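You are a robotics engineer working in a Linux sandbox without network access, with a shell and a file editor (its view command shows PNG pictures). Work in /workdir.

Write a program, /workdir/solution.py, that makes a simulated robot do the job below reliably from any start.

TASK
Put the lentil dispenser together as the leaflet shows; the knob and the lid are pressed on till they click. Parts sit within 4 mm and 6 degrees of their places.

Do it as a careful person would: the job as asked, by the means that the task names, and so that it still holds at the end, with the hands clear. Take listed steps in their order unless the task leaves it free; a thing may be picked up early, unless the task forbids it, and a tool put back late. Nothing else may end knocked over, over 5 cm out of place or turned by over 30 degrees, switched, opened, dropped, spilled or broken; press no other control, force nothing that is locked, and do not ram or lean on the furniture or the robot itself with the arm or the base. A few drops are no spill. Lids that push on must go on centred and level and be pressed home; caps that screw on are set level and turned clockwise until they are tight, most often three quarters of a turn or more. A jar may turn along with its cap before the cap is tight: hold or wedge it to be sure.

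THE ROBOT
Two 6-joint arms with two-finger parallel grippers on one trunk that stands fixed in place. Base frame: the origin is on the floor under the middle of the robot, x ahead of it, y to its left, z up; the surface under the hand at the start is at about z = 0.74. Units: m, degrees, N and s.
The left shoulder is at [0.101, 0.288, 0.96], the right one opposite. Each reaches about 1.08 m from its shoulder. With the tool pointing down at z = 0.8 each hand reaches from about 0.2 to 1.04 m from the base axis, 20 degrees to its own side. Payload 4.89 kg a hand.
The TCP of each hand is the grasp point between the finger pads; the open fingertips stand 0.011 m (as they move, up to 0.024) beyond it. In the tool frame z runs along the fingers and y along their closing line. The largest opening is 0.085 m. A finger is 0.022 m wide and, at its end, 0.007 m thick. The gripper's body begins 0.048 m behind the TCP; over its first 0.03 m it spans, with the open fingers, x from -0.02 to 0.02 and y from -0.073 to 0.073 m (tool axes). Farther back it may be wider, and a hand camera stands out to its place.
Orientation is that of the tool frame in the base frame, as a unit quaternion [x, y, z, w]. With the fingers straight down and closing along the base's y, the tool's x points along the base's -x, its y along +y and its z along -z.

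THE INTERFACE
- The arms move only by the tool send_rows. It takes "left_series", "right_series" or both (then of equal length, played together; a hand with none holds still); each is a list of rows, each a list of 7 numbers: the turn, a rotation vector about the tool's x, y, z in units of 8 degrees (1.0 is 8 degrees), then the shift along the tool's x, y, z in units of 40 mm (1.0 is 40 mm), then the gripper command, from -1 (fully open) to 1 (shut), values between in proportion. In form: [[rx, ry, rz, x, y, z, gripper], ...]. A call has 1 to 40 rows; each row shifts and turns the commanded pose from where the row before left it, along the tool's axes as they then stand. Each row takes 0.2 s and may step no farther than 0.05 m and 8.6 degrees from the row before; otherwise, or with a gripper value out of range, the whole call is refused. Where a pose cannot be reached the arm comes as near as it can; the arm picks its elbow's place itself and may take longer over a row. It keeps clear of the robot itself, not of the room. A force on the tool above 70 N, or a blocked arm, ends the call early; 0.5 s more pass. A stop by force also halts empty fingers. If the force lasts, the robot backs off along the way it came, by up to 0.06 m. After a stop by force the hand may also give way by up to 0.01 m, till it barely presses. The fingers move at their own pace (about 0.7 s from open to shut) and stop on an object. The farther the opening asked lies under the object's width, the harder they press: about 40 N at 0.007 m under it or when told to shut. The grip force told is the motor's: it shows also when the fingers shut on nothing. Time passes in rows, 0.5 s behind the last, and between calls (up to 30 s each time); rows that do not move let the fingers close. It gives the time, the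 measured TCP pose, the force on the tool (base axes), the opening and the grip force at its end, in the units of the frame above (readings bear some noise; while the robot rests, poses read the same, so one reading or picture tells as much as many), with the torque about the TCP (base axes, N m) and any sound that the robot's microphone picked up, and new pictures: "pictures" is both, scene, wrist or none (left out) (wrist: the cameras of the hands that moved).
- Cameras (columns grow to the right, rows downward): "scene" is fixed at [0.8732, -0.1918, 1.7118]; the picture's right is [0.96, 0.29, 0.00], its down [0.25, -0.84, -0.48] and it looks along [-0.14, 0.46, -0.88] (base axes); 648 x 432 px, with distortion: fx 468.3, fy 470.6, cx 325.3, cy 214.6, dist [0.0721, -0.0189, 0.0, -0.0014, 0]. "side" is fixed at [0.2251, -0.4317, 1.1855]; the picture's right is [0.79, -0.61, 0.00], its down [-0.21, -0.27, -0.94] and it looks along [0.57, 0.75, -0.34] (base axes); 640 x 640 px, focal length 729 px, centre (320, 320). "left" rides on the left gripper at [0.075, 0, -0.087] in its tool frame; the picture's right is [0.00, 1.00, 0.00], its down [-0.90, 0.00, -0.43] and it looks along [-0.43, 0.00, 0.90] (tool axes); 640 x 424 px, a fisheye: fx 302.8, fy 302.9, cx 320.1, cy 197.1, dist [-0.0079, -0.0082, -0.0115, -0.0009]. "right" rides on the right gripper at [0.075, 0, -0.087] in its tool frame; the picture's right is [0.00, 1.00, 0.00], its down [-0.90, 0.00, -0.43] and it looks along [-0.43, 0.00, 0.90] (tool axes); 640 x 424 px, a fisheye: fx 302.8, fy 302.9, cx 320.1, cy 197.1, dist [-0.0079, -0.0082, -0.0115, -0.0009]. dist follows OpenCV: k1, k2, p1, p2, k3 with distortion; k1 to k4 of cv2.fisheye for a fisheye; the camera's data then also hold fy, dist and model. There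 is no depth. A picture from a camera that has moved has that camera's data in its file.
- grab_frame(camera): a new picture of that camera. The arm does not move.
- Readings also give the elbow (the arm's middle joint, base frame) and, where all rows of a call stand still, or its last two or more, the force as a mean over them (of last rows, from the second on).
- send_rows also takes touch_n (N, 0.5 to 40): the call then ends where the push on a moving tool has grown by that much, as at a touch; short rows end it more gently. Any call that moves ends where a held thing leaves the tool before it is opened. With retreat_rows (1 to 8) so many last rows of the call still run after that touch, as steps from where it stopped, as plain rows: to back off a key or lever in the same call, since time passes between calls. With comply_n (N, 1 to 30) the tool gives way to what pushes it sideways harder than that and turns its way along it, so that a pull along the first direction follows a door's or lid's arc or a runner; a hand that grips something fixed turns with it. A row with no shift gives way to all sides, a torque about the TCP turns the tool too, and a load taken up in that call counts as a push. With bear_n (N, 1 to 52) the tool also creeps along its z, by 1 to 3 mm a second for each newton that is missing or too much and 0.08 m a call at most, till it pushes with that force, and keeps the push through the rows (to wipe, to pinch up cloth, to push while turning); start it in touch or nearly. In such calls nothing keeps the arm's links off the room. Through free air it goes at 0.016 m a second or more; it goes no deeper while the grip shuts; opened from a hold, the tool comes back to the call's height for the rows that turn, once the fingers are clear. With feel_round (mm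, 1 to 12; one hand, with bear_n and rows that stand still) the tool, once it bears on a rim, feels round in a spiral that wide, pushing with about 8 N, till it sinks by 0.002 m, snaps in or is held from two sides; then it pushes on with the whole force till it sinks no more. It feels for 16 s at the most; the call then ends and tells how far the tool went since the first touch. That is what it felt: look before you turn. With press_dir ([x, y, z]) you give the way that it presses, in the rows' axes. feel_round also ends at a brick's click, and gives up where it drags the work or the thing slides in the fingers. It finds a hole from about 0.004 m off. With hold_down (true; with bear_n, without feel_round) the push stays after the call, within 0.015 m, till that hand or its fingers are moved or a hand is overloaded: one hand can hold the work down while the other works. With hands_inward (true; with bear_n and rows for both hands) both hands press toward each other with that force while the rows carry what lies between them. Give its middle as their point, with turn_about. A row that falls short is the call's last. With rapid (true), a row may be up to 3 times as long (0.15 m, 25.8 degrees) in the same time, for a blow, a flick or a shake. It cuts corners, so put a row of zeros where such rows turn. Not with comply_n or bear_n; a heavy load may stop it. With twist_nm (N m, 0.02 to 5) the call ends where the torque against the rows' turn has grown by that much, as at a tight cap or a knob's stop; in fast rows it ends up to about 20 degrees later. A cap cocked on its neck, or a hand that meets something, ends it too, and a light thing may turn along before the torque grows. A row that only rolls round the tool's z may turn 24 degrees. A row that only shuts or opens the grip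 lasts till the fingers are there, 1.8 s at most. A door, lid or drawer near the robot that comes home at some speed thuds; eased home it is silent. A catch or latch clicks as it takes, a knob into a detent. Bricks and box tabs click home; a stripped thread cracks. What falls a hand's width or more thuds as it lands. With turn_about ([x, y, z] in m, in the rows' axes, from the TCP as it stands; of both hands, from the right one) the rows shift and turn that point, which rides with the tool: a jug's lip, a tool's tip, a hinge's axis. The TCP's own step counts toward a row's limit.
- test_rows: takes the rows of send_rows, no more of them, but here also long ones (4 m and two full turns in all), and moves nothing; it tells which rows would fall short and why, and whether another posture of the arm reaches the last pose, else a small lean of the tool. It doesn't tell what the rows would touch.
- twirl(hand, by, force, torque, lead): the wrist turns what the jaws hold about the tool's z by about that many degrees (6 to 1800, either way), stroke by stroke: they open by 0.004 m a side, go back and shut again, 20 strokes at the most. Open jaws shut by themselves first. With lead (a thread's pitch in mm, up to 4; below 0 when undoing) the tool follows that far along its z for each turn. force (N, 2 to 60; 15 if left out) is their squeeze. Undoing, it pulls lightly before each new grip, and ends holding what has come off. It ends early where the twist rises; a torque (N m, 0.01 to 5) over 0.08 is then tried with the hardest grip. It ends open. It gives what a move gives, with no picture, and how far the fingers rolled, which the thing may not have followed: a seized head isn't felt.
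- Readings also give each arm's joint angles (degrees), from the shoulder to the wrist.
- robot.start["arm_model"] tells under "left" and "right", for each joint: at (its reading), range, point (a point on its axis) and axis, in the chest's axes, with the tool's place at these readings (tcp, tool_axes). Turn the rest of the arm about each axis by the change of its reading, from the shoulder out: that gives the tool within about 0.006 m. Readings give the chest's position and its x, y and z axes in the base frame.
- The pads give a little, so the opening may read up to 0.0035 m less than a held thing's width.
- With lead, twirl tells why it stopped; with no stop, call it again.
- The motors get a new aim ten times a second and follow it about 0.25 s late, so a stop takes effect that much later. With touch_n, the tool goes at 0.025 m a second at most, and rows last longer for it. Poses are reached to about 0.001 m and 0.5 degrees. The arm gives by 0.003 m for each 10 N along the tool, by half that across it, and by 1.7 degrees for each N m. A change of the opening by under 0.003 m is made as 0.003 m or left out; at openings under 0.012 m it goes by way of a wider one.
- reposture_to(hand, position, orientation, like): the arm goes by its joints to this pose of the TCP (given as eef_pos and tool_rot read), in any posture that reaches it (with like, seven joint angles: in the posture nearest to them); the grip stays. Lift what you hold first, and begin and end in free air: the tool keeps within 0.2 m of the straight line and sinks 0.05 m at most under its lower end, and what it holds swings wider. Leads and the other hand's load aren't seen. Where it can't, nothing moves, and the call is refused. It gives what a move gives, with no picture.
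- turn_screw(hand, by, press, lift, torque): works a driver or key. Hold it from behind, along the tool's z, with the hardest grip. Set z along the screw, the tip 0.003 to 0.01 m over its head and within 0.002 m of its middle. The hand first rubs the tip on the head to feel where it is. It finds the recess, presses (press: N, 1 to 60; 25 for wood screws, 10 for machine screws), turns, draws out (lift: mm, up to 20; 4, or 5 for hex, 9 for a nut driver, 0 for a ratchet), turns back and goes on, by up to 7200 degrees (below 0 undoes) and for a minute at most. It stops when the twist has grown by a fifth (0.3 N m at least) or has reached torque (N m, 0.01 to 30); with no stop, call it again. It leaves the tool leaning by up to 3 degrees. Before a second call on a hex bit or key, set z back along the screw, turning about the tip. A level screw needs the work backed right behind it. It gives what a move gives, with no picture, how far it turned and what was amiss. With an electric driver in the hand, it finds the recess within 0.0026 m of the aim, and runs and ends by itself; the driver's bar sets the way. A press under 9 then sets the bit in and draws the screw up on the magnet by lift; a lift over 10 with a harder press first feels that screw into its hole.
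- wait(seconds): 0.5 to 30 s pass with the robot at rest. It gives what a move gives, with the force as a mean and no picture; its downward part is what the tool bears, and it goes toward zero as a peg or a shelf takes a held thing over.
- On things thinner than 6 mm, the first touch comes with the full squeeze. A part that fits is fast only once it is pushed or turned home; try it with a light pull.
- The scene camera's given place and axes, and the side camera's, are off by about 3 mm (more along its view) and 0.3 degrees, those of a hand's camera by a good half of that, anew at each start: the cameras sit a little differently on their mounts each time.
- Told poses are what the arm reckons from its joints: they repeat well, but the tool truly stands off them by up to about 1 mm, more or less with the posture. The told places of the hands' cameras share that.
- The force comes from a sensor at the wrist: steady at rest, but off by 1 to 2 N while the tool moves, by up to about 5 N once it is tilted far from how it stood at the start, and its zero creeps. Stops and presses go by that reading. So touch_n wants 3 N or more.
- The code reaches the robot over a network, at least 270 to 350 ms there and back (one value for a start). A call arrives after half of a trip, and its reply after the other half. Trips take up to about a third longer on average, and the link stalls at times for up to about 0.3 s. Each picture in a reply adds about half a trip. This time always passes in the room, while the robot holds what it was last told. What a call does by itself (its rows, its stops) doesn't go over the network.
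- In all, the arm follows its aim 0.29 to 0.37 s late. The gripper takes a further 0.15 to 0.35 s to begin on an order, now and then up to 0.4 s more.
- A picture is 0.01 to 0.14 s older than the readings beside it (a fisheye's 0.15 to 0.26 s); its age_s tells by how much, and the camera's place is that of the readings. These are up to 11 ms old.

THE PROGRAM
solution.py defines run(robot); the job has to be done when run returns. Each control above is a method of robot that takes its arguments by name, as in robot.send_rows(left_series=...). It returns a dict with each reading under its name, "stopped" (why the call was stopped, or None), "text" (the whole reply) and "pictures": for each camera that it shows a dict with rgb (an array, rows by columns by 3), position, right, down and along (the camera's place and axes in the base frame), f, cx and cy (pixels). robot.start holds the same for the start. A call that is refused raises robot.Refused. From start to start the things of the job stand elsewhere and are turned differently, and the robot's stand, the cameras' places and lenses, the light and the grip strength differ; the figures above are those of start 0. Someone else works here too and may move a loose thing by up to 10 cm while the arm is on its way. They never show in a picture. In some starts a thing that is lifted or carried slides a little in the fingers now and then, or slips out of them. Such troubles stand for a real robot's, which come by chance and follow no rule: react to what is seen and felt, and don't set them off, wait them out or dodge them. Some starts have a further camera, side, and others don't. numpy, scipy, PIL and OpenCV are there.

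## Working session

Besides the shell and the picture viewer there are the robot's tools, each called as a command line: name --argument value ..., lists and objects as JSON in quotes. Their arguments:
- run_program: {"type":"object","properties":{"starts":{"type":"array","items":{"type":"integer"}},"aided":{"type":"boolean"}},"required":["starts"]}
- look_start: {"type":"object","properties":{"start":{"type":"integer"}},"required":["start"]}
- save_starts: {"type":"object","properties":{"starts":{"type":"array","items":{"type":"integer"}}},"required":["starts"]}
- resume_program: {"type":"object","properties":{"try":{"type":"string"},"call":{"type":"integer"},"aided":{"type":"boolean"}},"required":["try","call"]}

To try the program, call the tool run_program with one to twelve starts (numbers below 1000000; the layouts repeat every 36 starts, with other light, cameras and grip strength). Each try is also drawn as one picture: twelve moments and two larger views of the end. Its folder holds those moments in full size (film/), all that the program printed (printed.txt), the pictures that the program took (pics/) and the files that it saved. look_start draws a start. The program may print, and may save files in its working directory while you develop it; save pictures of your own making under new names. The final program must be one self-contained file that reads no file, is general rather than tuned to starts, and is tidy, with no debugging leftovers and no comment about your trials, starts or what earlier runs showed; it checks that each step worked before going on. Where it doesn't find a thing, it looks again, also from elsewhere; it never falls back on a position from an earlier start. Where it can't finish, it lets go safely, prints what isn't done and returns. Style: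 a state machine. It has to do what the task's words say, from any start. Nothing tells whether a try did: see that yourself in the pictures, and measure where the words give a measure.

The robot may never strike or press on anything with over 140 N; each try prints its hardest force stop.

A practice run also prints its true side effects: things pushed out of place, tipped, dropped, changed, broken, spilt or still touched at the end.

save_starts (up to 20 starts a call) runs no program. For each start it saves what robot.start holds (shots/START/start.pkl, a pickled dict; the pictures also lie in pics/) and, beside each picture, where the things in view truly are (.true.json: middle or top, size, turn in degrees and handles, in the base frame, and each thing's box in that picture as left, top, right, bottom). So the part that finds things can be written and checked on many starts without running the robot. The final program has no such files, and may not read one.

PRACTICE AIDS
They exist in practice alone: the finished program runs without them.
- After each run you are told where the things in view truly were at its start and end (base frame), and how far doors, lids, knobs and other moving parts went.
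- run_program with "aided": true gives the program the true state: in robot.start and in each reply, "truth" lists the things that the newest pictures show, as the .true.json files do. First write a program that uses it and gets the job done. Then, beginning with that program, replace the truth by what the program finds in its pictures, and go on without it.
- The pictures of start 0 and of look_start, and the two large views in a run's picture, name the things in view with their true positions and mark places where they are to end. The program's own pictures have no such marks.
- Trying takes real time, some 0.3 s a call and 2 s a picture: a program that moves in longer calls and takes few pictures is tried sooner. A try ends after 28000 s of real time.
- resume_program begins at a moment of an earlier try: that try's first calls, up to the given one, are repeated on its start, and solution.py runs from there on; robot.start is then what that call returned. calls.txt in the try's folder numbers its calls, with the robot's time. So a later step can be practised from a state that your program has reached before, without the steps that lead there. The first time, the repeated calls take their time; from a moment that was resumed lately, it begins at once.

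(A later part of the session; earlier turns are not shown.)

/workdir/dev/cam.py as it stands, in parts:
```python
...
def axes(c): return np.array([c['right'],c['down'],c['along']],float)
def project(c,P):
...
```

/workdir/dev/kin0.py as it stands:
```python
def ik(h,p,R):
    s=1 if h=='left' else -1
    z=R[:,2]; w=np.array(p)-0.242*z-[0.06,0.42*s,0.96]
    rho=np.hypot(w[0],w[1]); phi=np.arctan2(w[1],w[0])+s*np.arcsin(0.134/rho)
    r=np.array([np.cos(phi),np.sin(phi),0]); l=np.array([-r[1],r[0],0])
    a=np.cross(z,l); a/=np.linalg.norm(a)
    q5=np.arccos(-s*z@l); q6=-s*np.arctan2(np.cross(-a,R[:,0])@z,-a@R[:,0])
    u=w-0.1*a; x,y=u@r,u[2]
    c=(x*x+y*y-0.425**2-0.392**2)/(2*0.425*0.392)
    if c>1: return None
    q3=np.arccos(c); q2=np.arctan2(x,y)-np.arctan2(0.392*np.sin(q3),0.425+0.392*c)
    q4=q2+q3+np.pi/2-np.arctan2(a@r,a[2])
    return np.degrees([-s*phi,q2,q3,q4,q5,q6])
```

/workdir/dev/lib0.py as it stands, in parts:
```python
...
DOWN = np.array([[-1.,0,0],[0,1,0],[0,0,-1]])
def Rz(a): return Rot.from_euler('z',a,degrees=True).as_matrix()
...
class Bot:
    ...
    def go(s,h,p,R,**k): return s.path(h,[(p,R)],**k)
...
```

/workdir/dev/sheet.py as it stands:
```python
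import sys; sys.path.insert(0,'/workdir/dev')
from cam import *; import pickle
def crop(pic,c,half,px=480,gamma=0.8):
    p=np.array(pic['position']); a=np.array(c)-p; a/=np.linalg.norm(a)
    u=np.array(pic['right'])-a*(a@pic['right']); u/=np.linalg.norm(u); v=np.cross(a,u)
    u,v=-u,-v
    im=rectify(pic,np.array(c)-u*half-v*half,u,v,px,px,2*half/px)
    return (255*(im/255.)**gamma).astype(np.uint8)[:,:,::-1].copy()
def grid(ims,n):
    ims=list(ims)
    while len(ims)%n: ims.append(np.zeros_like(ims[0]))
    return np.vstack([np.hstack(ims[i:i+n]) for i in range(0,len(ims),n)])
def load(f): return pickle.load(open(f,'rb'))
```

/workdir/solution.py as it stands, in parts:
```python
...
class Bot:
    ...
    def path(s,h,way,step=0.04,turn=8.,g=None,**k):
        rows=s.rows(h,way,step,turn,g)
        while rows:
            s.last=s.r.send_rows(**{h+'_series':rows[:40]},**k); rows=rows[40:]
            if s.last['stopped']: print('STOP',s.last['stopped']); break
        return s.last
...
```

View /workdir/tmp/a.png

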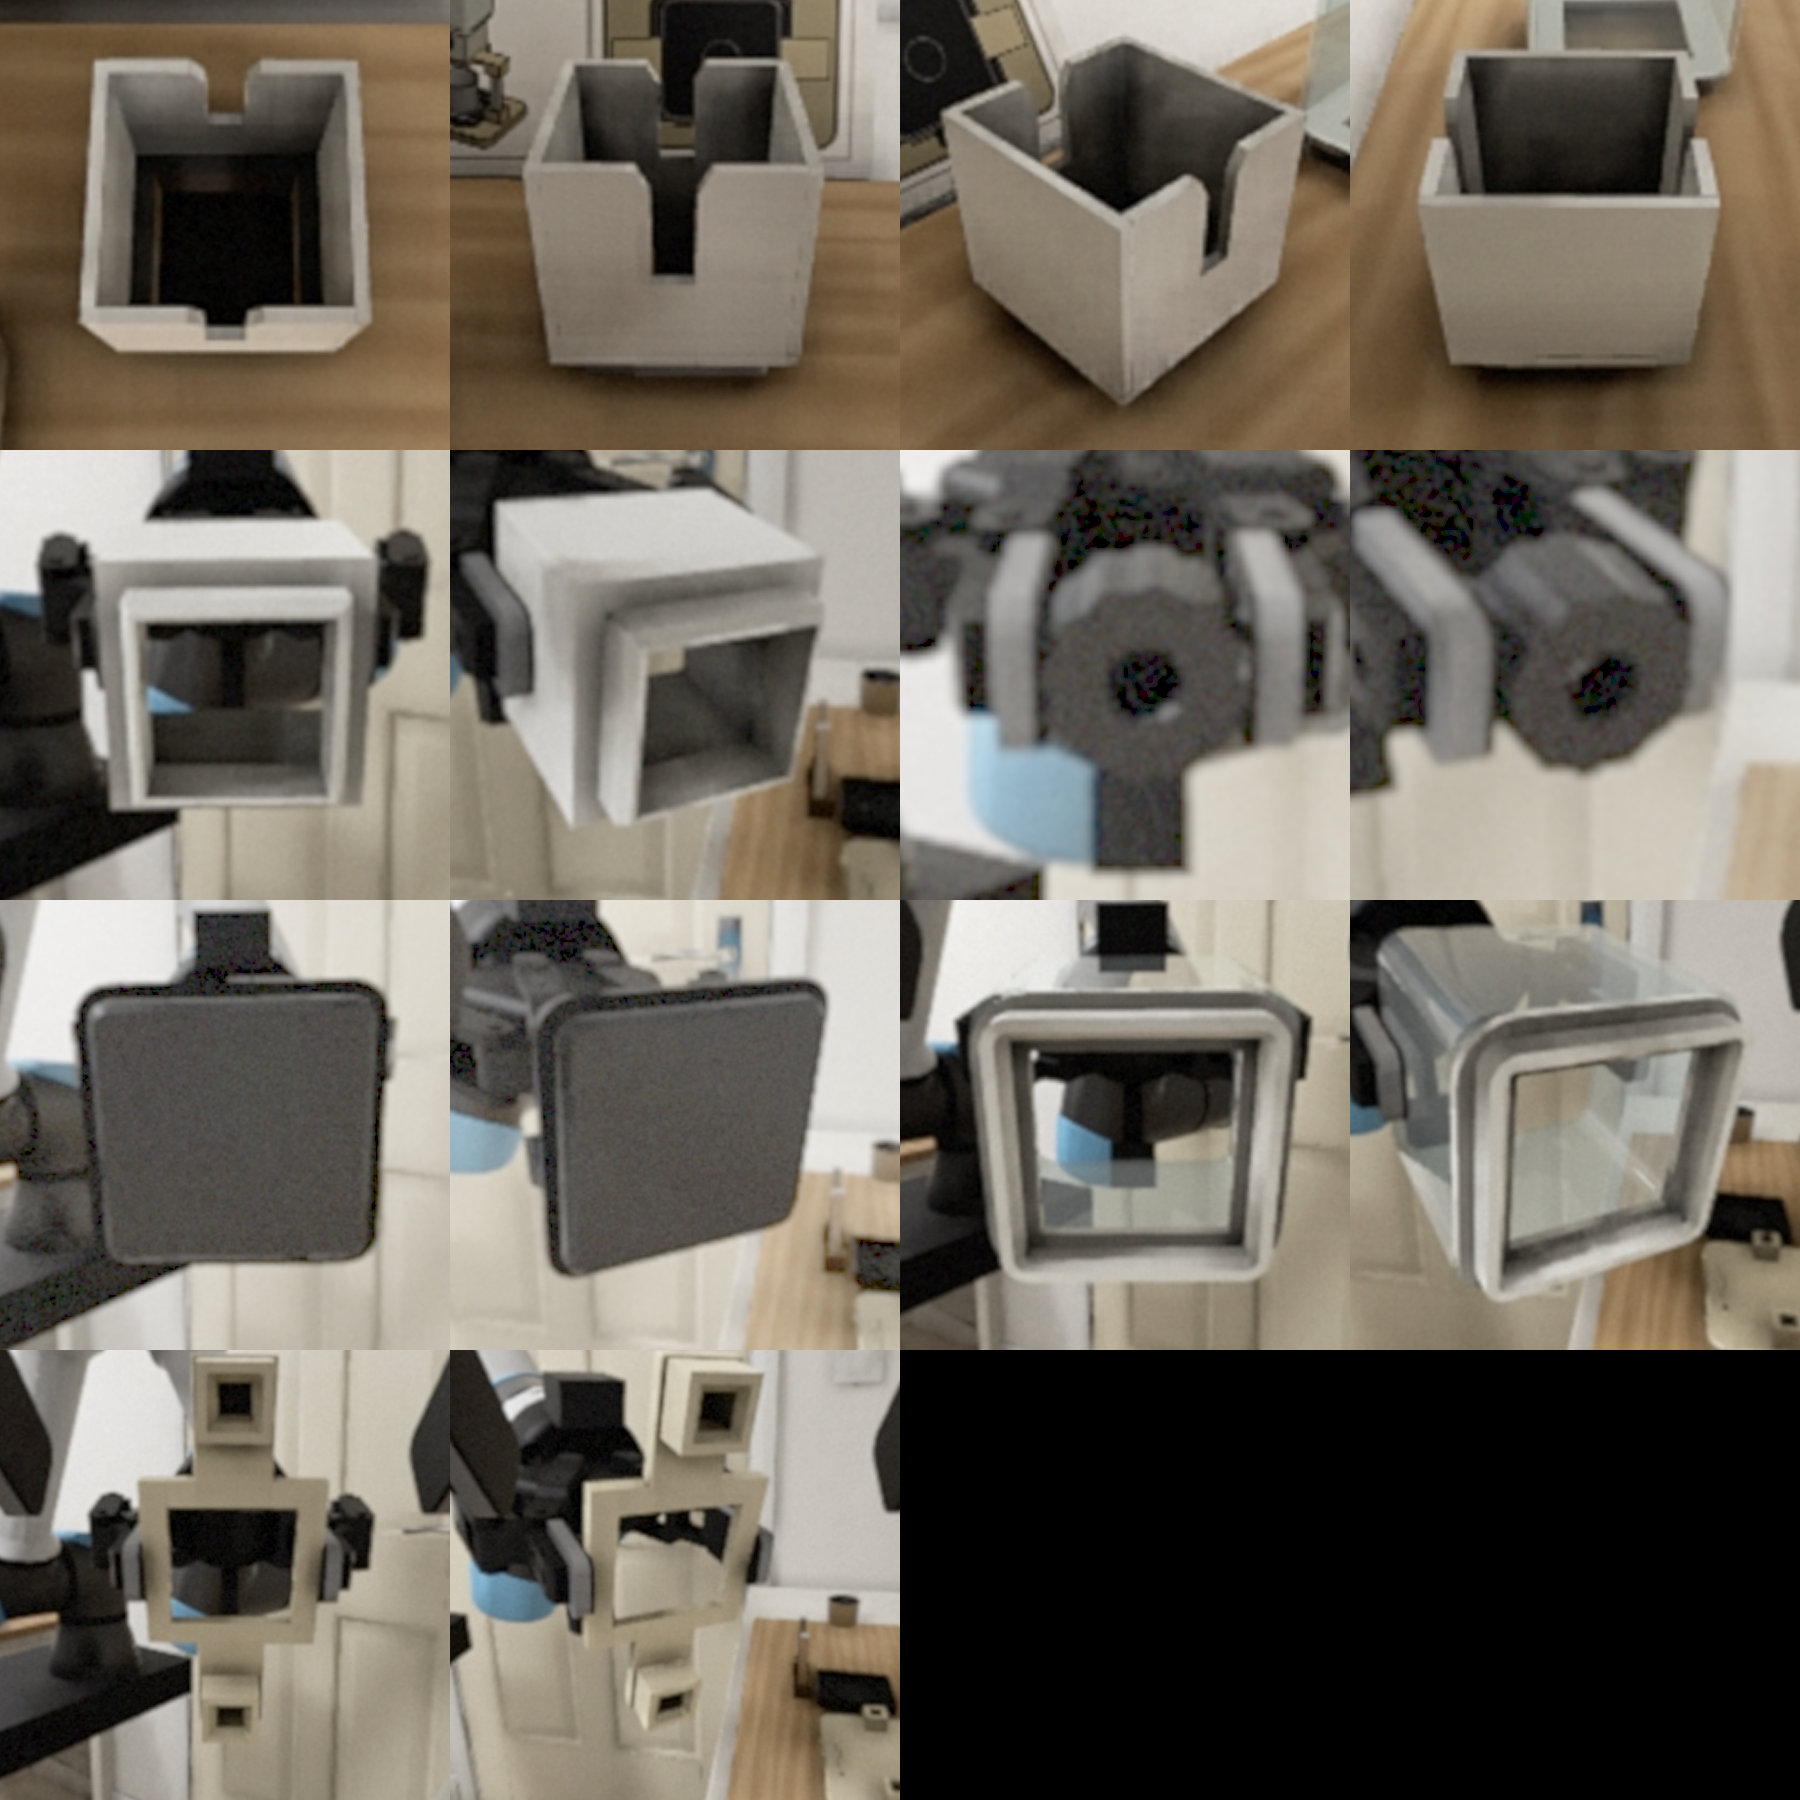

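View /workdir/tmp/b.png

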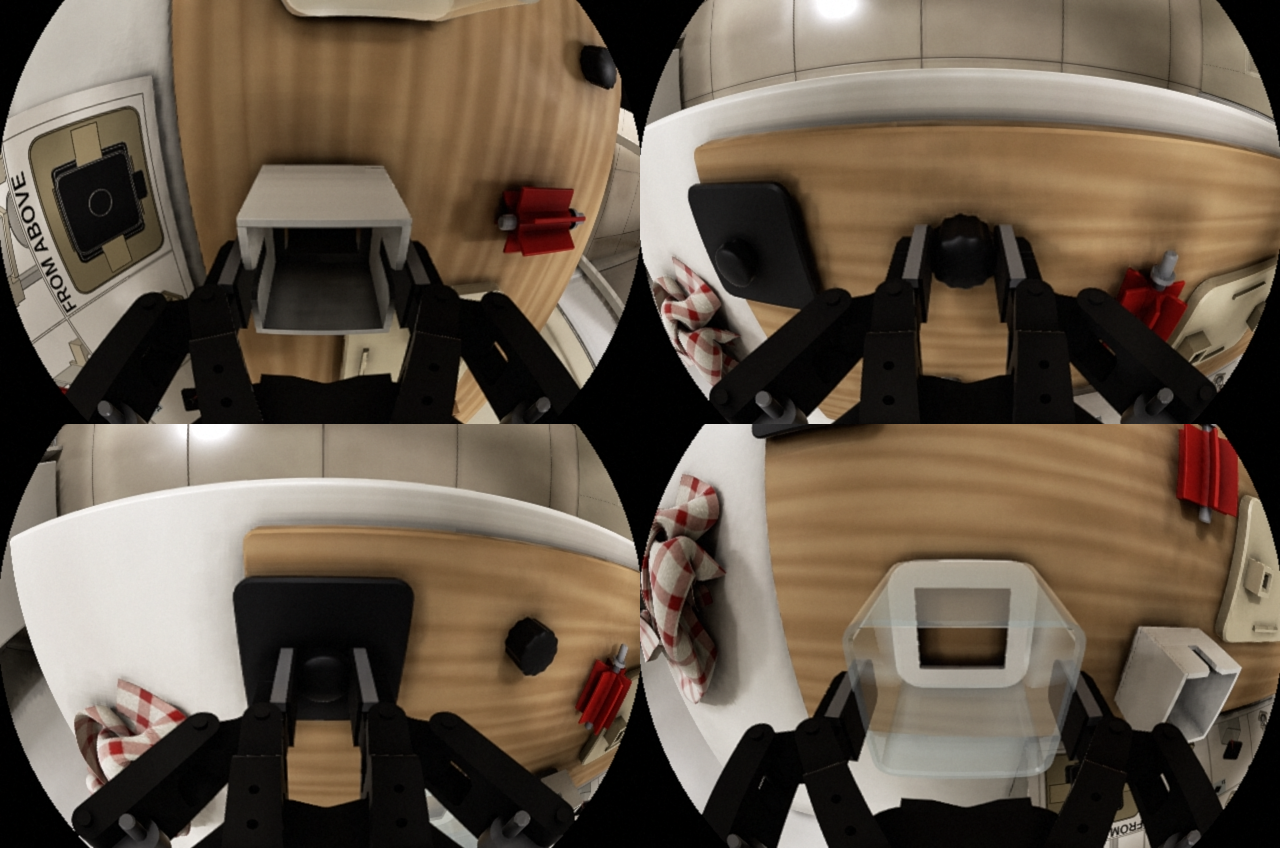

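```bash
cd /workdir
mkdir -p src; cat > src/a_base.py <<'E'
"""Assembles the lentil dispenser in the order of its leaflet.

The parts are found by matching their 3-D shapes to the hand cameras' pictures.
Grasps and paths are planned against those shapes, and a state machine takes
each part through look, grasp, carry, seat and check.
"""
from dataclasses import dataclass, field
from itertools import product

import cv2
import numpy as np
from scipy.spatial.transform import Rotation

MM = 0.001
X, Y, Z = np.eye(3)


# ---------------------------------------------------------------- geometry

def unit(v):
    return v / np.maximum(np.linalg.norm(v, axis=-1, keepdims=True), 1e-12)


def pose(position=(0, 0, 0), rotation=np.eye(3)):
    T = np.eye(4)
    T[:3, :3], T[:3, 3] = rotation, position
    return T


def shift(x=0.0, y=0.0, z=0.0):
    return pose((x, y, z))


def turn(axis, degrees):
    return pose(rotation=Rotation.from_rotvec(np.radians(degrees) * unit(np.asarray(axis, float))).as_matrix())


def inverse(T):
    return pose(-T[:3, :3].T @ T[:3, 3], T[:3, :3].T)


def apply(T, points):
    return np.asarray(points) @ T[:3, :3].T + T[:3, 3]


def moved(T, step):
    """T shifted by a step given in the base frame."""
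    return pose(T[:3, 3] + step, T[:3, :3])


def twisted(T, twist):
    """T shifted and turned along its own axes; twist is (x, y, z, rx, ry, rz) in m and rad."""
    return T @ pose(twist[:3], Rotation.from_rotvec(twist[3:]).as_matrix())


def twist_between(A, B):
    D = inverse(A) @ B
    return np.r_[D[:3, 3], Rotation.from_matrix(D[:3, :3]).as_rotvec()]


def distance(A, B):
    return float(np.linalg.norm(A[:3, 3] - B[:3, 3]))


def angle(A, B):
    return float(np.degrees(np.linalg.norm(twist_between(A, B)[3:])))


def angle_between(a, b):
    return float(np.degrees(np.arccos(np.clip(unit(a) @ unit(b), -1, 1))))


def heading(v):
    return float(np.degrees(np.arctan2(v[1], v[0])))


def align(a, b):
    """The least turn that takes direction a to direction b."""
    axis = np.cross(a, b)
    return turn(axis if np.linalg.norm(axis) > 1e-9 else np.cross(a, [0.6, 0.64, 0.48]), angle_between(a, b))


def spread(x, y, z, rx, ry, rz):
    """Standard deviations of a pose, from mm and degrees."""
    return np.r_[np.array([x, y, z]) * MM, np.radians([rx, ry, rz])]

E
cat > dev/shapes_param.py <<'E'
def rect(width, depth, z, radius=0.0, x=0.0, y=0.0):
    """A ring of points round a rectangle, counter-clockwise, its corners rounded if asked."""
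    points = []
    for k, (sx, sy) in enumerate(((1, 1), (-1, 1), (-1, -1), (1, -1))):
        for a in (np.radians(90 * k + np.linspace(0, 90, 6)) if radius else [0.0]):
            points.append((x + sx * (width / 2 - radius) + radius * np.cos(a),
                           y + sy * (depth / 2 - radius) + radius * np.sin(a), z))
    return np.array(points)


def circle(radius, z, count=32):
    a = np.arange(count) * 2 * np.pi / count
    return np.c_[radius * np.cos(a), radius * np.sin(a), np.full(count, z)]


def cap(ring):
    return np.tile(ring.mean(0), (len(ring), 1))


def solid(*rings):
    return [cap(rings[0]), *rings, cap(rings[-1])]


def tube(*rings):
    return [*rings, rings[0]]


def sharp(width, depth, z):
    """A sharp rectangle with as many points as a rounded one."""
    return rect(width, depth, z, 0.01)


class Mesh:
    """Faces and edges of skins, each a list of rings that runs up the outside and down the inside."""

    def __init__(self, skins, clear=()):
        quads, normals, edges, beside, opaque = [], [], [], [], []
        for index, skin in enumerate([*skins, *clear]):
            a = np.array(skin) * MM
            b = np.roll(a, -1, axis=1)
            quad = np.stack([a[:-1], b[:-1], b[1:], a[1:]], axis=2)
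            normal = unit(np.cross(quad[:, :, 2] - quad[:, :, 0], quad[:, :, 3] - quad[:, :, 1]) * 1e6)
            first = 0 if np.allclose(a[0], a[-1]) else 1
            for i in range(first, len(a) - 1):
                edges.append(np.stack([a[i], b[i]], axis=1))
                beside.append(np.stack([normal[i - 1], normal[i]], axis=1))
            edges.append(np.stack([a[:-1], a[1:]], axis=2).reshape(-1, 2, 3))
            beside.append(np.stack([np.roll(normal, 1, axis=1), normal], axis=2).reshape(-1, 2, 3))
            quads.append(quad.reshape(-1, 4, 3))
            normals.append(normal.reshape(-1, 3))
            opaque += [index < len(skins)] * len(quads[-1])
        self.quads, self.normals, self.opaque = np.vstack(quads), np.vstack(normals), np.array(opaque)
        self.edges, self.beside = np.vstack(edges), np.vstack(beside)


DIMS = dict(
 foot=dict(w=152,d=116,r=12,h=12,c=1.2,sx=57,so=22,sh=32,si=16,sb=11,sd=3.5,rl=60,rw=4,rh=3,ry=43.5),
 tray=dict(w=92,d=80,r=5,h=13,t=2.4,f=3,ro=29,ri=28,rb=26,rh=6,wb=90,db=78),
 cup=dict(rt=26.7,rb=24.5,h=42,t=1.6),
 post=dict(w=10,h=84,c=1),
 bridge=dict(l=140,aw=26,fw=63.3,fl=63.3,h=20,t=5,wi=47,wb=45,wc=1.5,sx=57,so=22,si=16,sb=11,sd=3.5),
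 housing=dict(w=56,h=62,b=8,sp=45,spb=42,spc=2,hole=37,t=3,sw=9,sz=34,cw=15,cz=58,f=11),
 wheel=dict(z0=-38,z1=38,p0=-30.5,p1=16,R=21,t=2,hub=5.5,ra=3.8,rc=6.5,c0=22.5,c1=25,ch=1),
 knob=dict(r=13.6,h=20,c=1,hole=4.7),
 canister=dict(w=76,r=11,h=76,t=1.8,b=12,fw=72,fr=10,fz=8,sw=68,sr=6,si=60,hole=46),
 lid=dict(w=77,r=9,z0=7,z1=12,c=1.2,pw=71,pb=68,pr=7,pc=2,hr=12,h=27),
)
def make(name,D):
    class p: pass
    p.__dict__ if False else None
    import types; p=types.SimpleNamespace(**D)
    if name=='foot':
        sk=[solid(rect(p.w,p.d,0,p.r),rect(p.w,p.d,p.h-p.c,p.r),rect(p.w-2*p.c,p.d-2*p.c,p.h,p.r-p.c))]
        for s in (1,-1):
            sk.append(solid(*(rect(w,w,z,x=s*p.sx) for w,z in ((p.so,p.h),(p.so,p.sh),(p.si,p.sh),(p.sb,p.sh-p.sd),(p.sb,p.h+.1)))))
            sk.append(solid(rect(p.rl,p.rw,p.h,y=s*p.ry),rect(p.rl,p.rw,p.h+p.rh,y=s*p.ry)))
        return Mesh(sk)
    if name=='tray':
        return Mesh([solid(rect(p.wb,p.db,0,p.r),rect(p.w,p.d,p.h,p.r),rect(p.w-2*p.t,p.d-2*p.t,p.h,p.r-p.t),rect(p.wb-2*p.t,p.db-2*p.t,p.f,p.r-p.t)),
                     tube(circle(p.ro,p.f),circle(p.ro,p.rh),circle(p.ri,p.rh),circle(p.rb,p.f))])
    if name=='cup':
        return Mesh([solid(circle(p.rb,0),circle(p.rt,p.h),circle(p.rt-p.t,p.h),circle(p.rb-p.t,2))])
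    if name=='post':
        return Mesh([solid(*(rect(w,w,z) for w,z in ((p.w-2*p.c,0),(p.w,p.c),(p.w,p.h-p.c),(p.w-2*p.c,p.h))))])
    if name=='bridge':
        def outline(pts,z): return np.array([(s*x,s*y,z) for s in (1,-1) for x,y in pts])
        a,f,g,l=p.aw/2,p.fw/2,p.fl/2,p.l/2
        out=[(g,-f),(g,-a),(l,-a),(l,a),(g,a),(g,f)]
        win=lambda w:[(w/2,y) for y in (-w/2,-a,-a+1,a-1,a,w/2)]
        z=p.h-p.t
        sk=[tube(outline(out,z),outline(out,p.h),outline(win(p.wi),p.h),outline(win(p.wb),p.h-p.wc),outline(win(p.wb),z))]
        for s in (1,-1):
            sk.append(solid(*(rect(w,w,zz,x=s*p.sx) for w,zz in ((p.sb,z-.1),(p.sb,p.sd),(p.si,0),(p.so,0),(p.so,z)))))
        return Mesh(sk)
    if name=='housing':
        def wall(w,z,top=False):
            prof=[(-w/2,p.h),(-p.cw/2,p.h),(-p.sw/2-.02,p.cz),(-p.sw/2,p.sz),(p.sw/2,p.sz),(p.sw/2+.02,p.cz),(p.cw/2,p.h),(w/2,p.h)]
            return np.array([(s*x,-s*w/2,zz if top else z) for s in (1,-1) for x,zz in prof])
        i=p.w-2*p.t
        return Mesh([tube(wall(p.spb,0),wall(p.sp,p.spc),wall(p.sp,p.b),wall(p.w,p.b),wall(p.w,0,True),wall(i,0,True),wall(i,p.f),wall(p.hole,p.f),wall(p.hole,0))])
    if name=='wheel':
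        def star(z):
            pts=[]
            for k in range(6):
                c,s=np.cos(np.pi*k/3),np.sin(np.pi*k/3)
                pts+=[(x*c-y*s,x*s+y*c,z) for x,y in ((p.hub,-p.t/2),(p.R,-p.t/2),(p.R,p.t/2),(p.hub,p.t/2))]
            return np.array(pts)
        return Mesh([solid(star(p.p0),star(p.p1)),solid(*(circle(r,z,16) for r,z in ((p.ra-p.ch,p.z0),(p.ra,p.z0+p.ch),(p.ra,p.c0),(p.rc,p.c0),(p.rc,p.c1),(p.ra,p.c1),(p.ra,p.z1-p.ch),(p.ra-p.ch,p.z1))))])
    if name=='knob':
        return Mesh([solid(circle(4,13),circle(p.hole,0),circle(p.r,0),circle(p.r,p.h-p.c),circle(p.r-p.c,p.h))])
    if name=='canister':
        return Mesh([tube(rect(p.sw,p.sw,0,p.sr),rect(p.sw,p.sw,p.fz,p.sr),rect(p.fw,p.fw,p.fz,p.fr),rect(p.fw,p.fw,p.b,p.fr),sharp(p.hole,p.hole,p.b),sharp(p.hole,p.hole,p.fz),sharp(57,57,p.fz),sharp(p.si,p.si,0))],
                    [tube(rect(p.w,p.w,p.b,p.r),rect(p.w,p.w,p.h,p.r),rect(p.w-2*p.t,p.w-2*p.t,p.h,p.r-p.t),rect(p.w-2*p.t,p.w-2*p.t,p.b,p.r-p.t))])
    if name=='lid':
        return Mesh([solid(rect(p.pb,p.pb,0,p.pr),rect(p.pw,p.pw,p.pc,p.pr),rect(p.pw,p.pw,p.z0,p.pr),rect(p.w,p.w,p.z0,p.r),rect(p.w,p.w,p.z1-p.c,p.r),rect(p.w-2*p.c,p.w-2*p.c,p.z1,p.r-p.c)),
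                     solid(circle(p.hr,p.z1),circle(p.hr,p.h-1),circle(p.hr-1,p.h))])
E
cat > dev/caldims.py <<'E'
"""bundle adjust dims, poses and cameras on the survey pictures"""
import sys,glob,json; sys.path.insert(0,'/workdir/dev')
exec(open('/workdir/src/a_base.py').read()); exec(open('/workdir/dev/shapes_param.py').read())
from sheet import load,grid
import cam as C
from scipy.optimize import least_squares
def hidden(mesh,eye,P):
    q=mesh.quads[mesh.opaque]; t=np.vstack([q[:,[0,1,2]],q[:,[0,2,3]]])
    a=t[:,0]-eye;b=t[:,1]-eye;c=t[:,2]-eye
    det=np.einsum('ij,ij->i',a,np.cross(b,c)); k=det<-1e-13
    a,b,c,det=a[k],b[k],c[k],det[k]; d=P-eye
    u=d@(np.cross(b,c)/det[:,None]).T;v=d@(np.cross(c,a)/det[:,None]).T;w=d@(np.cross(a,b)/det[:,None]).T
    return ((u>0)&(v>0)&(w>0)&(u+v+w>1+0.0004/np.linalg.norm(d,axis=1)[:,None])).any(1)
def samples(mesh,eye):
    e,n=mesh.edges,mesh.beside; L=np.linalg.norm(e[:,1]-e[:,0],axis=1)
    f=np.einsum('ikj,ij->ik',n,eye-e.mean(1))>0
    crease=np.einsum('ij,ij->i',n[:,0],n[:,1])<0.88
    ok=(L>0.0008)&((f[:,0]!=f[:,1])|(crease&f.any(1)))&(np.linalg.norm(n,axis=2).min(1)>.5)
    ids=[];ts=[]
    for i in np.nonzero(ok)[0]:
        k=max(1,int(round(L[i]/0.002))); ids+=[i]*k; ts+=list((np.arange(k)+.5)/k)
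    ids=np.array(ids);ts=np.array(ts)[:,None]
    P=e[ids,0]*(1-ts)+e[ids,1]*ts; v=~hidden(mesh,eye,P)
    return ids[v],ts[v]
def camof(pic,corr):
    T=twisted(pose(pic['position'],Rotation.from_matrix(C.axes(pic).T).as_matrix()),corr); c=dict(pic)
    c.update(position=T[:3,3],right=T[:3,0],down=T[:3,1],along=T[:3,2]); return c
def search(img,uv,nrm,R):
    s=np.arange(-R-1,R+1.01,.25); tg=nrm[:,::-1]*[1,-1]; prof=0
    for o in (-1,0,1):
        m=(uv[:,None]+s[None,:,None]*nrm[:,None]+o*tg[:,None]).astype(np.float32)
        prof=prof+cv2.remap(img,m[...,0],m[...,1],cv2.INTER_CUBIC)/3
    g=np.linalg.norm(prof[:,4:]-prof[:,:-4],axis=2); s=s[2:-2]
    pk=(g[:,1:-1]>=g[:,:-2])&(g[:,1:-1]>g[:,2:]); sc=np.where(pk,g[:,1:-1],0)*np.exp(-.5*(s[1:-1]/(R*.6))**2)
    k=sc.argmax(1)+1;i=np.arange(len(k)); a,b,c=g[i,k-1],g[i,k],g[i,k+1]
    return s[k]+.25*np.clip(.5*(a-c)/np.minimum(a-2*b+c,-1e-6),-.5,.5),np.where(sc.max(1)>0,b,0)
def draw(name,D,T,c,px=450,g=0.7):
    m=make(name,D); eye=apply(inverse(T),c['position']); ids,ts=samples(m,eye)
    P=apply(T,m.edges[ids,0]*(1-ts)+m.edges[ids,1]*ts); uv=C.project(c,P)
    lo=uv.min(0)-6;hi=uv.max(0)+6;s=px/(hi-lo).max()
    im=cv2.warpAffine(c['rgb'],np.array([[s,0,-lo[0]*s],[0,s,-lo[1]*s]]),(px,px),flags=cv2.INTER_CUBIC)
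    im=(255*(im/255.)**g).astype(np.uint8)[:,:,::-1].copy()
    for u in (uv-lo)*s: cv2.circle(im,(int(u[0]*8),int(u[1]*8)),6,(0,255,0),-1,cv2.LINE_AA,3)
    return im
r4,r5='/workdir/runs/004_start9/','/workdir/runs/005_start9/'
at=lambda x,y,yaw,z=0.756:shift(x,y,z)@turn(Z,yaw)
SET={'foot':(at(.774,.32,90),[(r4+f'foot_{k}','left') for k in range(4)]),
 'tray':(at(.764,.464,178),[(r4+f'tray_{k}','left') for k in range(4)]),
 'cup':(at(.774,.7,0),[(r4+f'cup_{k}','left') for k in range(1,4)]),
 'post':(at(.699,.455,0),[(r4+f'post_{k}','left') for k in range(4)]),
 'bridge':(shift(.918,.642,.759)@turn(Z,138)@turn(Y,-8)@shift(z=-.01),[(r4+f'bridge_{k}','left') for k in range(4)]),
 'housing':(at(.849,.185,90),[(r5+f'housing_{k}','left') for k in range(4)]),
 'wheel':(shift(.713,.185,.775)@turn(Y,-90)@turn(Z,90),[(r4+f'wheel_{k}','right') for k in range(1,5)]),
 'knob':(at(.675,.083,0),[(r4+f'knob_{k}','right') for k in range(4)]),
 'canister':(at(.829,.051,2),[(r4+f'can_{k}','right') for k in range(4)]),
 'lid':(at(.681,-.031,0),[(r4+f'lid_{k}','right') for k in range(4)])}
FIX={'foot':'w d sh','tray':'w d h','cup':'h','post':'w h','bridge':'l fw h sb si sd','housing':'w h','wheel':'z0 z1','knob':'h','canister':'w h','lid':'w h'}
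if __name__=='__main__':
    pics={f:load(f+'.pkl')['pic'] for n in SET for f,h in SET[n][1]}
    imgs={f:cv2.GaussianBlur(p['rgb'].astype(np.float32),(0,0),0.6) for f,p in pics.items()}
    poses={n:SET[n][0] for n in SET}; corr={'left':np.zeros(6),'right':np.zeros(6)}; dims={n:dict(DIMS[n]) for n in SET}
    vc={f:np.zeros(6) for f in pics}
    for it,R in enumerate([6,5,4,3,3,3,2.5,2.5,2,2,2,1.5,1.5,1.5]):
        idx={};N=0
        def block(k,n):
            global N; idx[k]=slice(N,N+n);N+=n
        for h in corr: block(h,6)
        free={n:[k for k in dims[n] if k not in FIX[n].split()] if it>=3 else [] for n in SET}
        for n in SET: block(n,6); block(n+'d',len(free[n]))
        H=np.zeros((N,N));b=np.zeros(N);rms={}
        def prior(k,val,sig): H[idx[k],idx[k]]+=np.diag(1/sig**2); b[idx[k]]-=val/sig**2
        for h in corr: prior(h,corr[h],spread(2,2,2,.2,.2,.2))
        for n,(T0,views) in SET.items():
            T=poses[n]; m=make(n,dims[n]); ms=[make(n,{**dims[n],k:dims[n][k]+.01}) for k in free[n]]
            prior(n,twist_between(T0,T),spread(1,1,1,2,2,2) if n in('bridge','wheel') else spread(.5,.5,.2,.05,.05,1))
            prior(n+'d',np.array([dims[n][k]-DIMS[n][k] for k in free[n]]),np.full(len(free[n]),2.))
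            rs=[]
            for f,h in views:
                c=camof(pics[f],corr[h]); ids,ts=samples(m,apply(inverse(T),c['position']))
                pt=lambda m:m.edges[ids,0]*(1-ts)+m.edges[ids,1]*ts
                P=apply(T,pt(m)); uv=C.project(c,P); J=np.stack([(C.project(c,P+1e-5*e)-uv)/1e-5 for e in np.eye(3)],2)
                tg=unit(np.einsum('nij,nj->ni',J,(m.edges[ids,1]-m.edges[ids,0])@T[:3,:3].T)); nr=tg[:,::-1]*[1,-1]
                off,mag=search(imgs[f],uv,nr,R); g=np.einsum('ni,nij->nj',nr,J)
                w=np.clip((mag-3)/15,0,1)/(1+(off/(R*.35))**2)**2/1.5**2
                A=np.zeros((len(w),N)); gl=g@T[:3,:3]; A[:,idx[n]]=np.c_[gl,np.cross(pt(m),gl)]
                Rc=C.axes(c).T; A[:,idx[h]]=-np.c_[g@Rc,np.cross(P-c['position'],g)@Rc]
                for j,mm in enumerate(ms): A[:,idx[n+'d'].start+j]=np.einsum('ij,ij->i',gl,pt(mm)-pt(m))/.01
                H+=A.T@(A*w[:,None]);b+=A.T@(w*off); rs.append(np.median(np.abs(off[mag>10])))
            rms[n]=np.round(rs,2)
        d=np.linalg.solve(H,b); sd=np.sqrt(np.diag(np.linalg.inv(H)))
        for h in corr: corr[h]=corr[h]+d[idx[h]]
        for n in SET:
            poses[n]=twisted(poses[n],d[idx[n]])
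            for j,k in enumerate(free[n]): dims[n][k]+=d[idx[n+'d']][j]
    for h in corr: print(h,(corr[h][:3]*1e3).round(2),np.degrees(corr[h][3:]).round(3))
    ims=[]
    for n in SET:
        t=twist_between(SET[n][0],poses[n]); print(n,rms[n],(t[:3]*1e3).round(1),np.degrees(t[3:]).round(1))
        print('    ',' '.join(f'{k}={dims[n][k]:.1f}'+('?' if sd[idx[n+'d']][j]>.6 else '') for j,k in enumerate(free[n])))
        for f,h in SET[n][1][1:3]: ims.append(draw(n,dims[n],poses[n],camof(pics[f],corr[h]),px=390))
    cv2.imwrite('/workdir/tmp/a.png',grid(ims,5))
E
time python3 dev/caldims.py
```

```text
left [-1.47 -0.47  1.22] [-0.215  0.19  -0.102]
right [1.22 1.07 3.31] [ 0.071 -0.114  0.309]
foot [0.39 0.44 0.25 0.27] [-0.9 -0.2  0.2] [ 0.  -0.  -0.1]
     r=14.0 h=12.2 c=-0.0 sx=58.0 so=22.1 si=14.6 sb=10.8 sd=2.7 rl=60.5? rw=2.5 rh=3.1 ry=43.7
tray [0.23 0.16 0.17 0.18] [-0.3  0.8  0.1] [-0.   0.  -0.5]
     r=6.1 t=3.0 f=2.6 ro=28.5 ri=28.3 rb=26.5 rh=6.6 wb=91.5 db=78.5
cup [0.29 0.36 0.18] [ 0.5 -0.9  0.3] [ 0.  -0.   0.1]
     rt=27.0 rb=23.4 t=2.0
post [0.3  0.32 0.29 0.22] [ 0.2 -0.7  0.1] [ 0.  0. -0.]
     c=1.4
bridge [0.34 0.19 0.22 0.17] [-0.4  0.6  0.9] [-0.1 -0.1 -0.1]
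     aw=25.2 fl=63.6 t=6.0 wi=48.0 wb=45.2 wc=1.5 sx=57.9 so=22.1
housing [0.22 0.27 0.21 0.22] [-1.  -0.1  0.1] [-0.  -0.  -0.1]
     b=8.7 sp=44.6? spb=40.0? spc=2.7? hole=38.1 t=3.0 sw=8.8 sz=34.8 cw=14.7 cz=57.0 f=14.3
wheel [0.28 0.33 0.43 0.23] [-0.1  0.3 -2.1] [-0.   0.   0.1]
     p0=-29.1 p1=16.6 R=20.8 t=2.3 hub=6.7 ra=4.0 rc=7.3 c0=23.0 c1=25.8 ch=1.2
knob [0.36 0.54 0.87 0.74] [ 1.3 -0.2  0. ] [0. 0. 0.]
     r=13.0 c=1.0 hole=4.7?
canister [0.39 0.55 0.52 0.33] [ 2.  -0.1  0.2] [-0. -0.  0.]
     r=10.1 t=2.1 b=11.2 fw=76.6 fr=13.7 fz=11.1 sw=67.5 sr=5.7? si=61.2? hole=48.2
lid [0.14 0.27 0.25 0.21] [ 2.  -0.2 -0.1] [ 0.  -0.  -0.2]
     r=9.0 z0=6.0 z1=9.1 c=-0.0 pw=71.0? pb=67.7 pr=7.0? pc=2.0? hr=11.8
real	0m6.112s
user	0m9.313s
sys	0m0.635s
```

View /workdir/tmp/a.png

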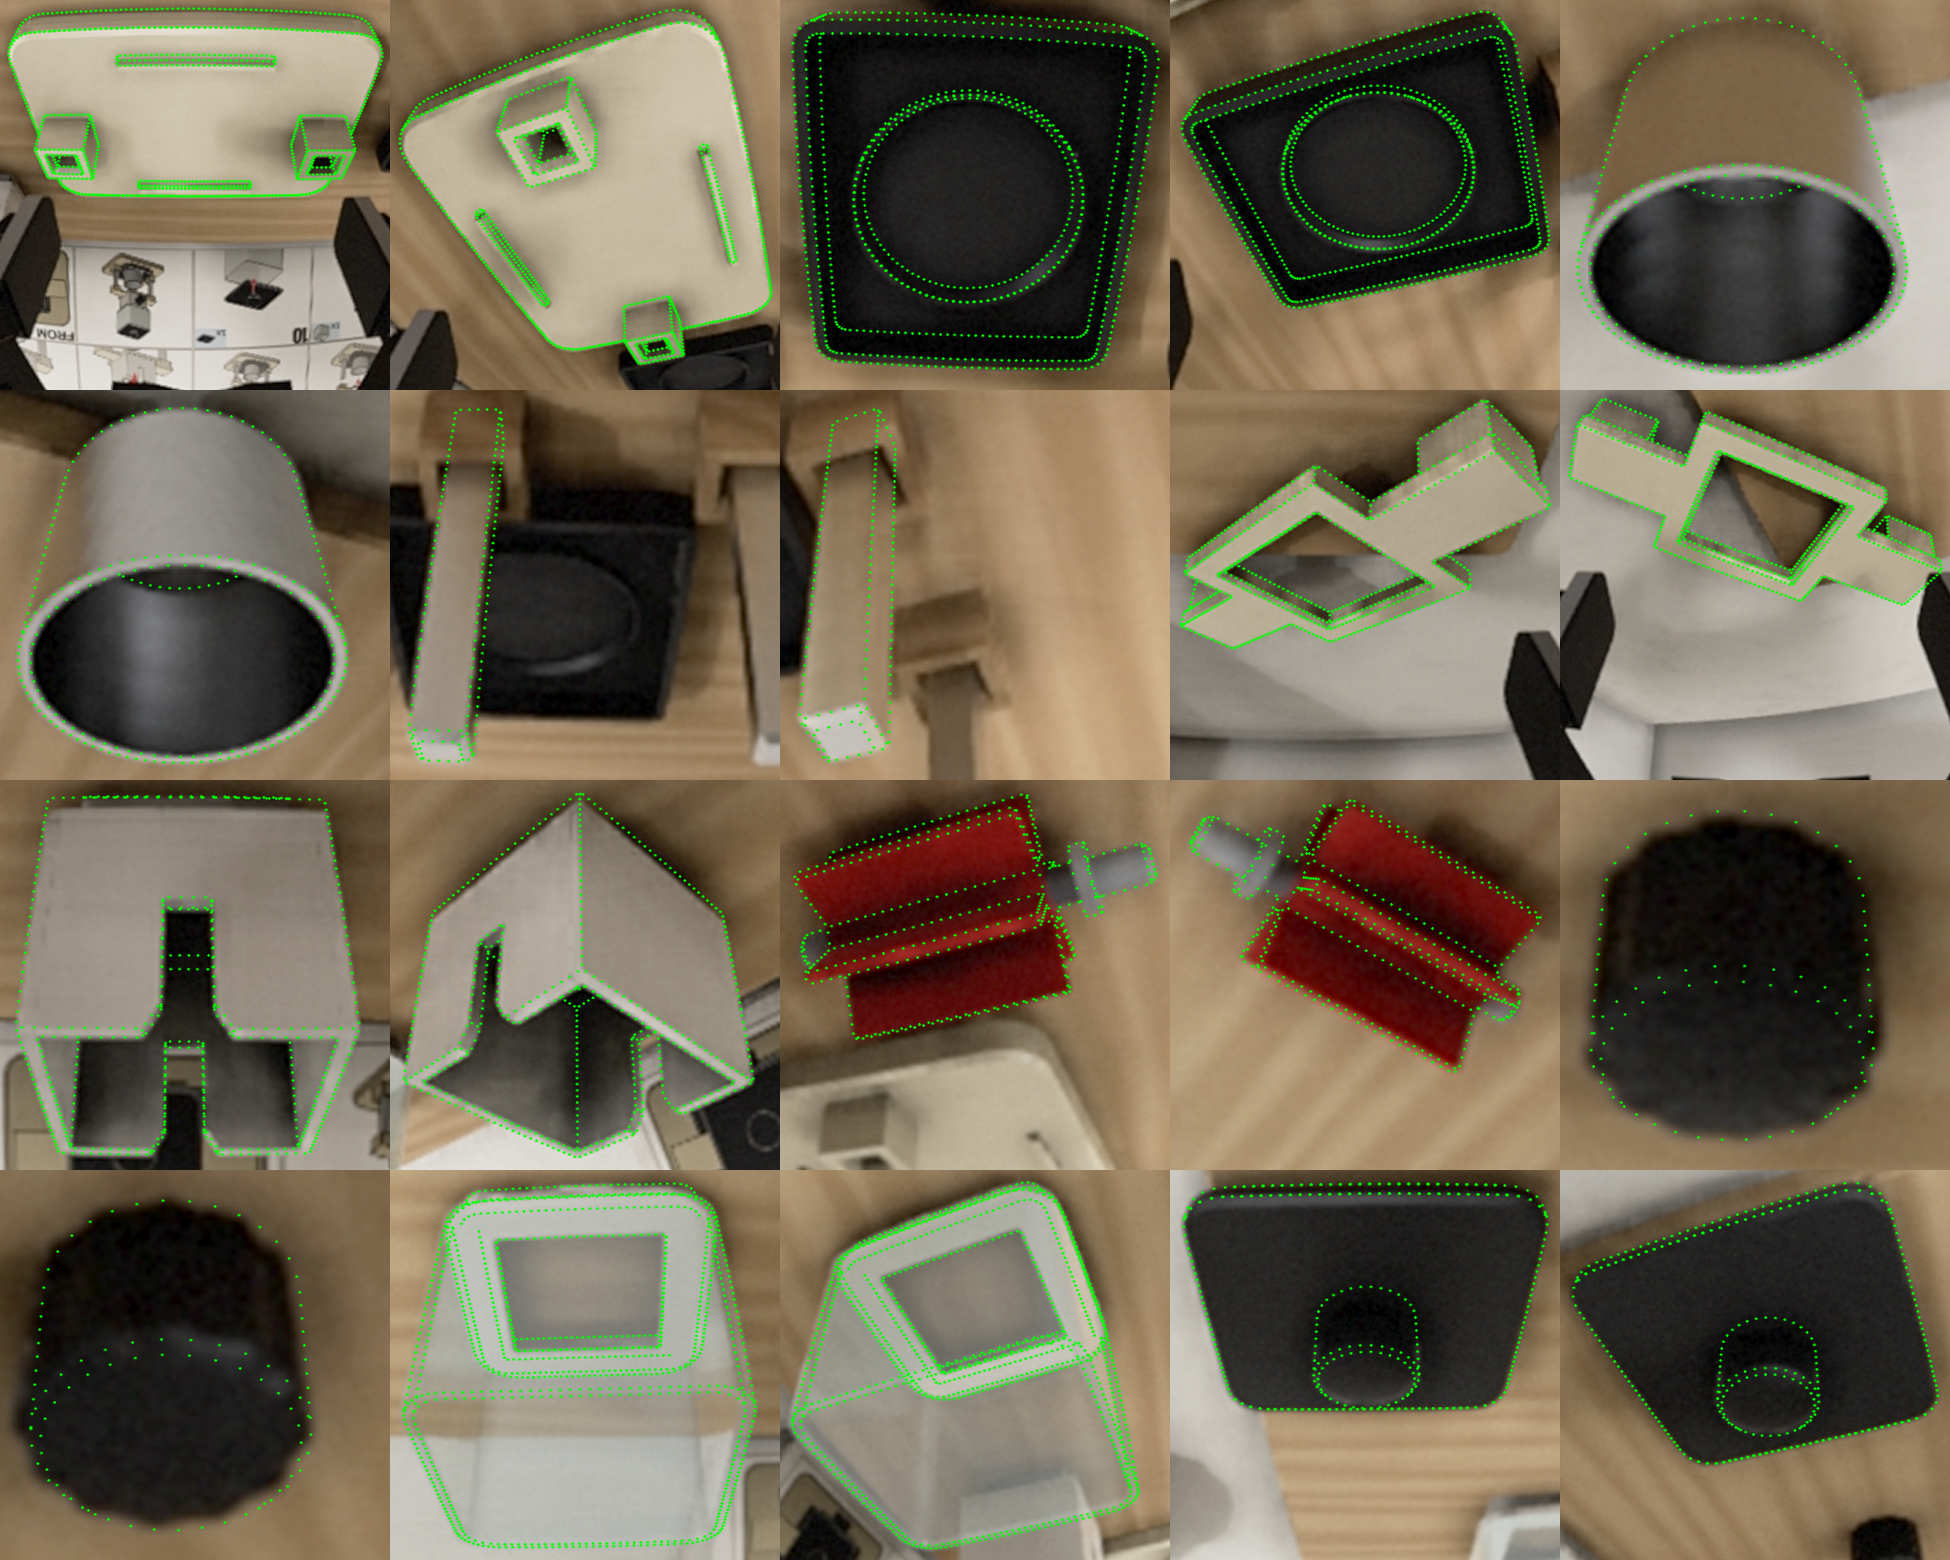

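```bash
cd /workdir
cat > dev/e4.py <<'E'
def run(robot):
    b=Bot(robot)
    T={}
    for t in robot.start['truth']: T.setdefault(t['name'],[]).append(t)
    c=lambda n,k=0:np.array(T[n][k]['centre']); yw=lambda n:T[n][0]['yaw']
    h='left'
    def show(tag,h='left'):
        p,R=b.pose(h)
        print(tag,b.last['t'],p,b.last[h+'_contact_force'],b.last[h+'_finger_gap'],b.last['stopped'],b.last.get('sound'))
    def grip(g,h='left'):
        b.g[h]=g; b.last=robot.send_rows(**{h+'_series':[[0,0,0,0,0,0,g]]*2})
    def fine(p,R):
        b.go(h,p,R,step=0.01); b.last=robot.wait(seconds=0.5)
    def move(name,p,yaw,op,q,yaw2,hi):
        R=Rz(yaw)@DOWN;R2=Rz(yaw2)@DOWN
        p0,R0=b.pose(h)
        b.path(h,[([p0[0],p0[1],hi],R0),([p[0],p[1],hi],Rz(yaw/2)@DOWN),([p[0],p[1],p[2]+0.04],R)],g=op)
        fine(p,R); grip(1.); show(name+' grasp')
        e=b.pose(h)[0]-p; e=(Rz(yaw2-yaw)@R[:,0])*(e@R[:,0])+[0,0,e[2]]
        b.path(h,[([p[0],p[1],hi],R),([q[0],q[1],hi],R2),(np.array(q)+[0,0,0.03],R2)],step=0.03)
        b.last=robot.wait(seconds=0.5)
        b.go(h,np.array(q)+e+[0,0,-0.006],R2,step=0.004,touch_n=5); show(name+f' down {np.array(q)+e}')
        print(b.last['text'][:200] if name=='post0' else '')
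        b.last=robot.wait(seconds=0.5); show('rest')
        grip(op)
        p0,R0=b.pose(h); b.go(h,p0+[0,0,0.05],R0,step=0.02)
        r=robot.grab_frame(camera='side')
        print([(t['name'],t['centre'],t['yaw'],t['tilt']) for t in r['truth'] if t['name'] in('post','bridge','wheel housing','paddle wheel','dispenser foot')])
    b.go('right',[0.5,-0.3,1.1],DOWN)
    F=c('dispenser foot'); fy=yw('dispenser foot'); L=Rz(fy)[:,0]; U=Rz(fy+90)[:,0]
    at=lambda v,z:np.r_[(F+v)[:2],z]
    move('post0',np.r_[c('post',0)[:2],0.842],0,-0.0,at(0.058*L,0.854),fy-90,0.96)
    move('post1',np.r_[c('post',1)[:2],0.842],0,-0.0,at(-0.058*L,0.854),fy-90,0.96)
    move('bridge',np.r_[c('bridge')[:2],0.783],yw('bridge')+180,-1,at(0*L,0.865),fy-180,0.93)
    move('housing',np.r_[c('wheel housing')[:2],0.815],yw('wheel housing')+90,-0.8,at(0*L,0.9085),fy-90,0.95)
    move('wheel',np.r_[c('paddle wheel')[:2],0.781],-90,-1,at(0.006*U,0.894),fy-180,0.97)
    b.go(h,[0.65,0.45,1.08],DOWN)
    robot.grab_frame(camera='side')
E
cat dev/lib0.py dev/kin0.py dev/e4.py > solution.py
```

```text
(no output)
```

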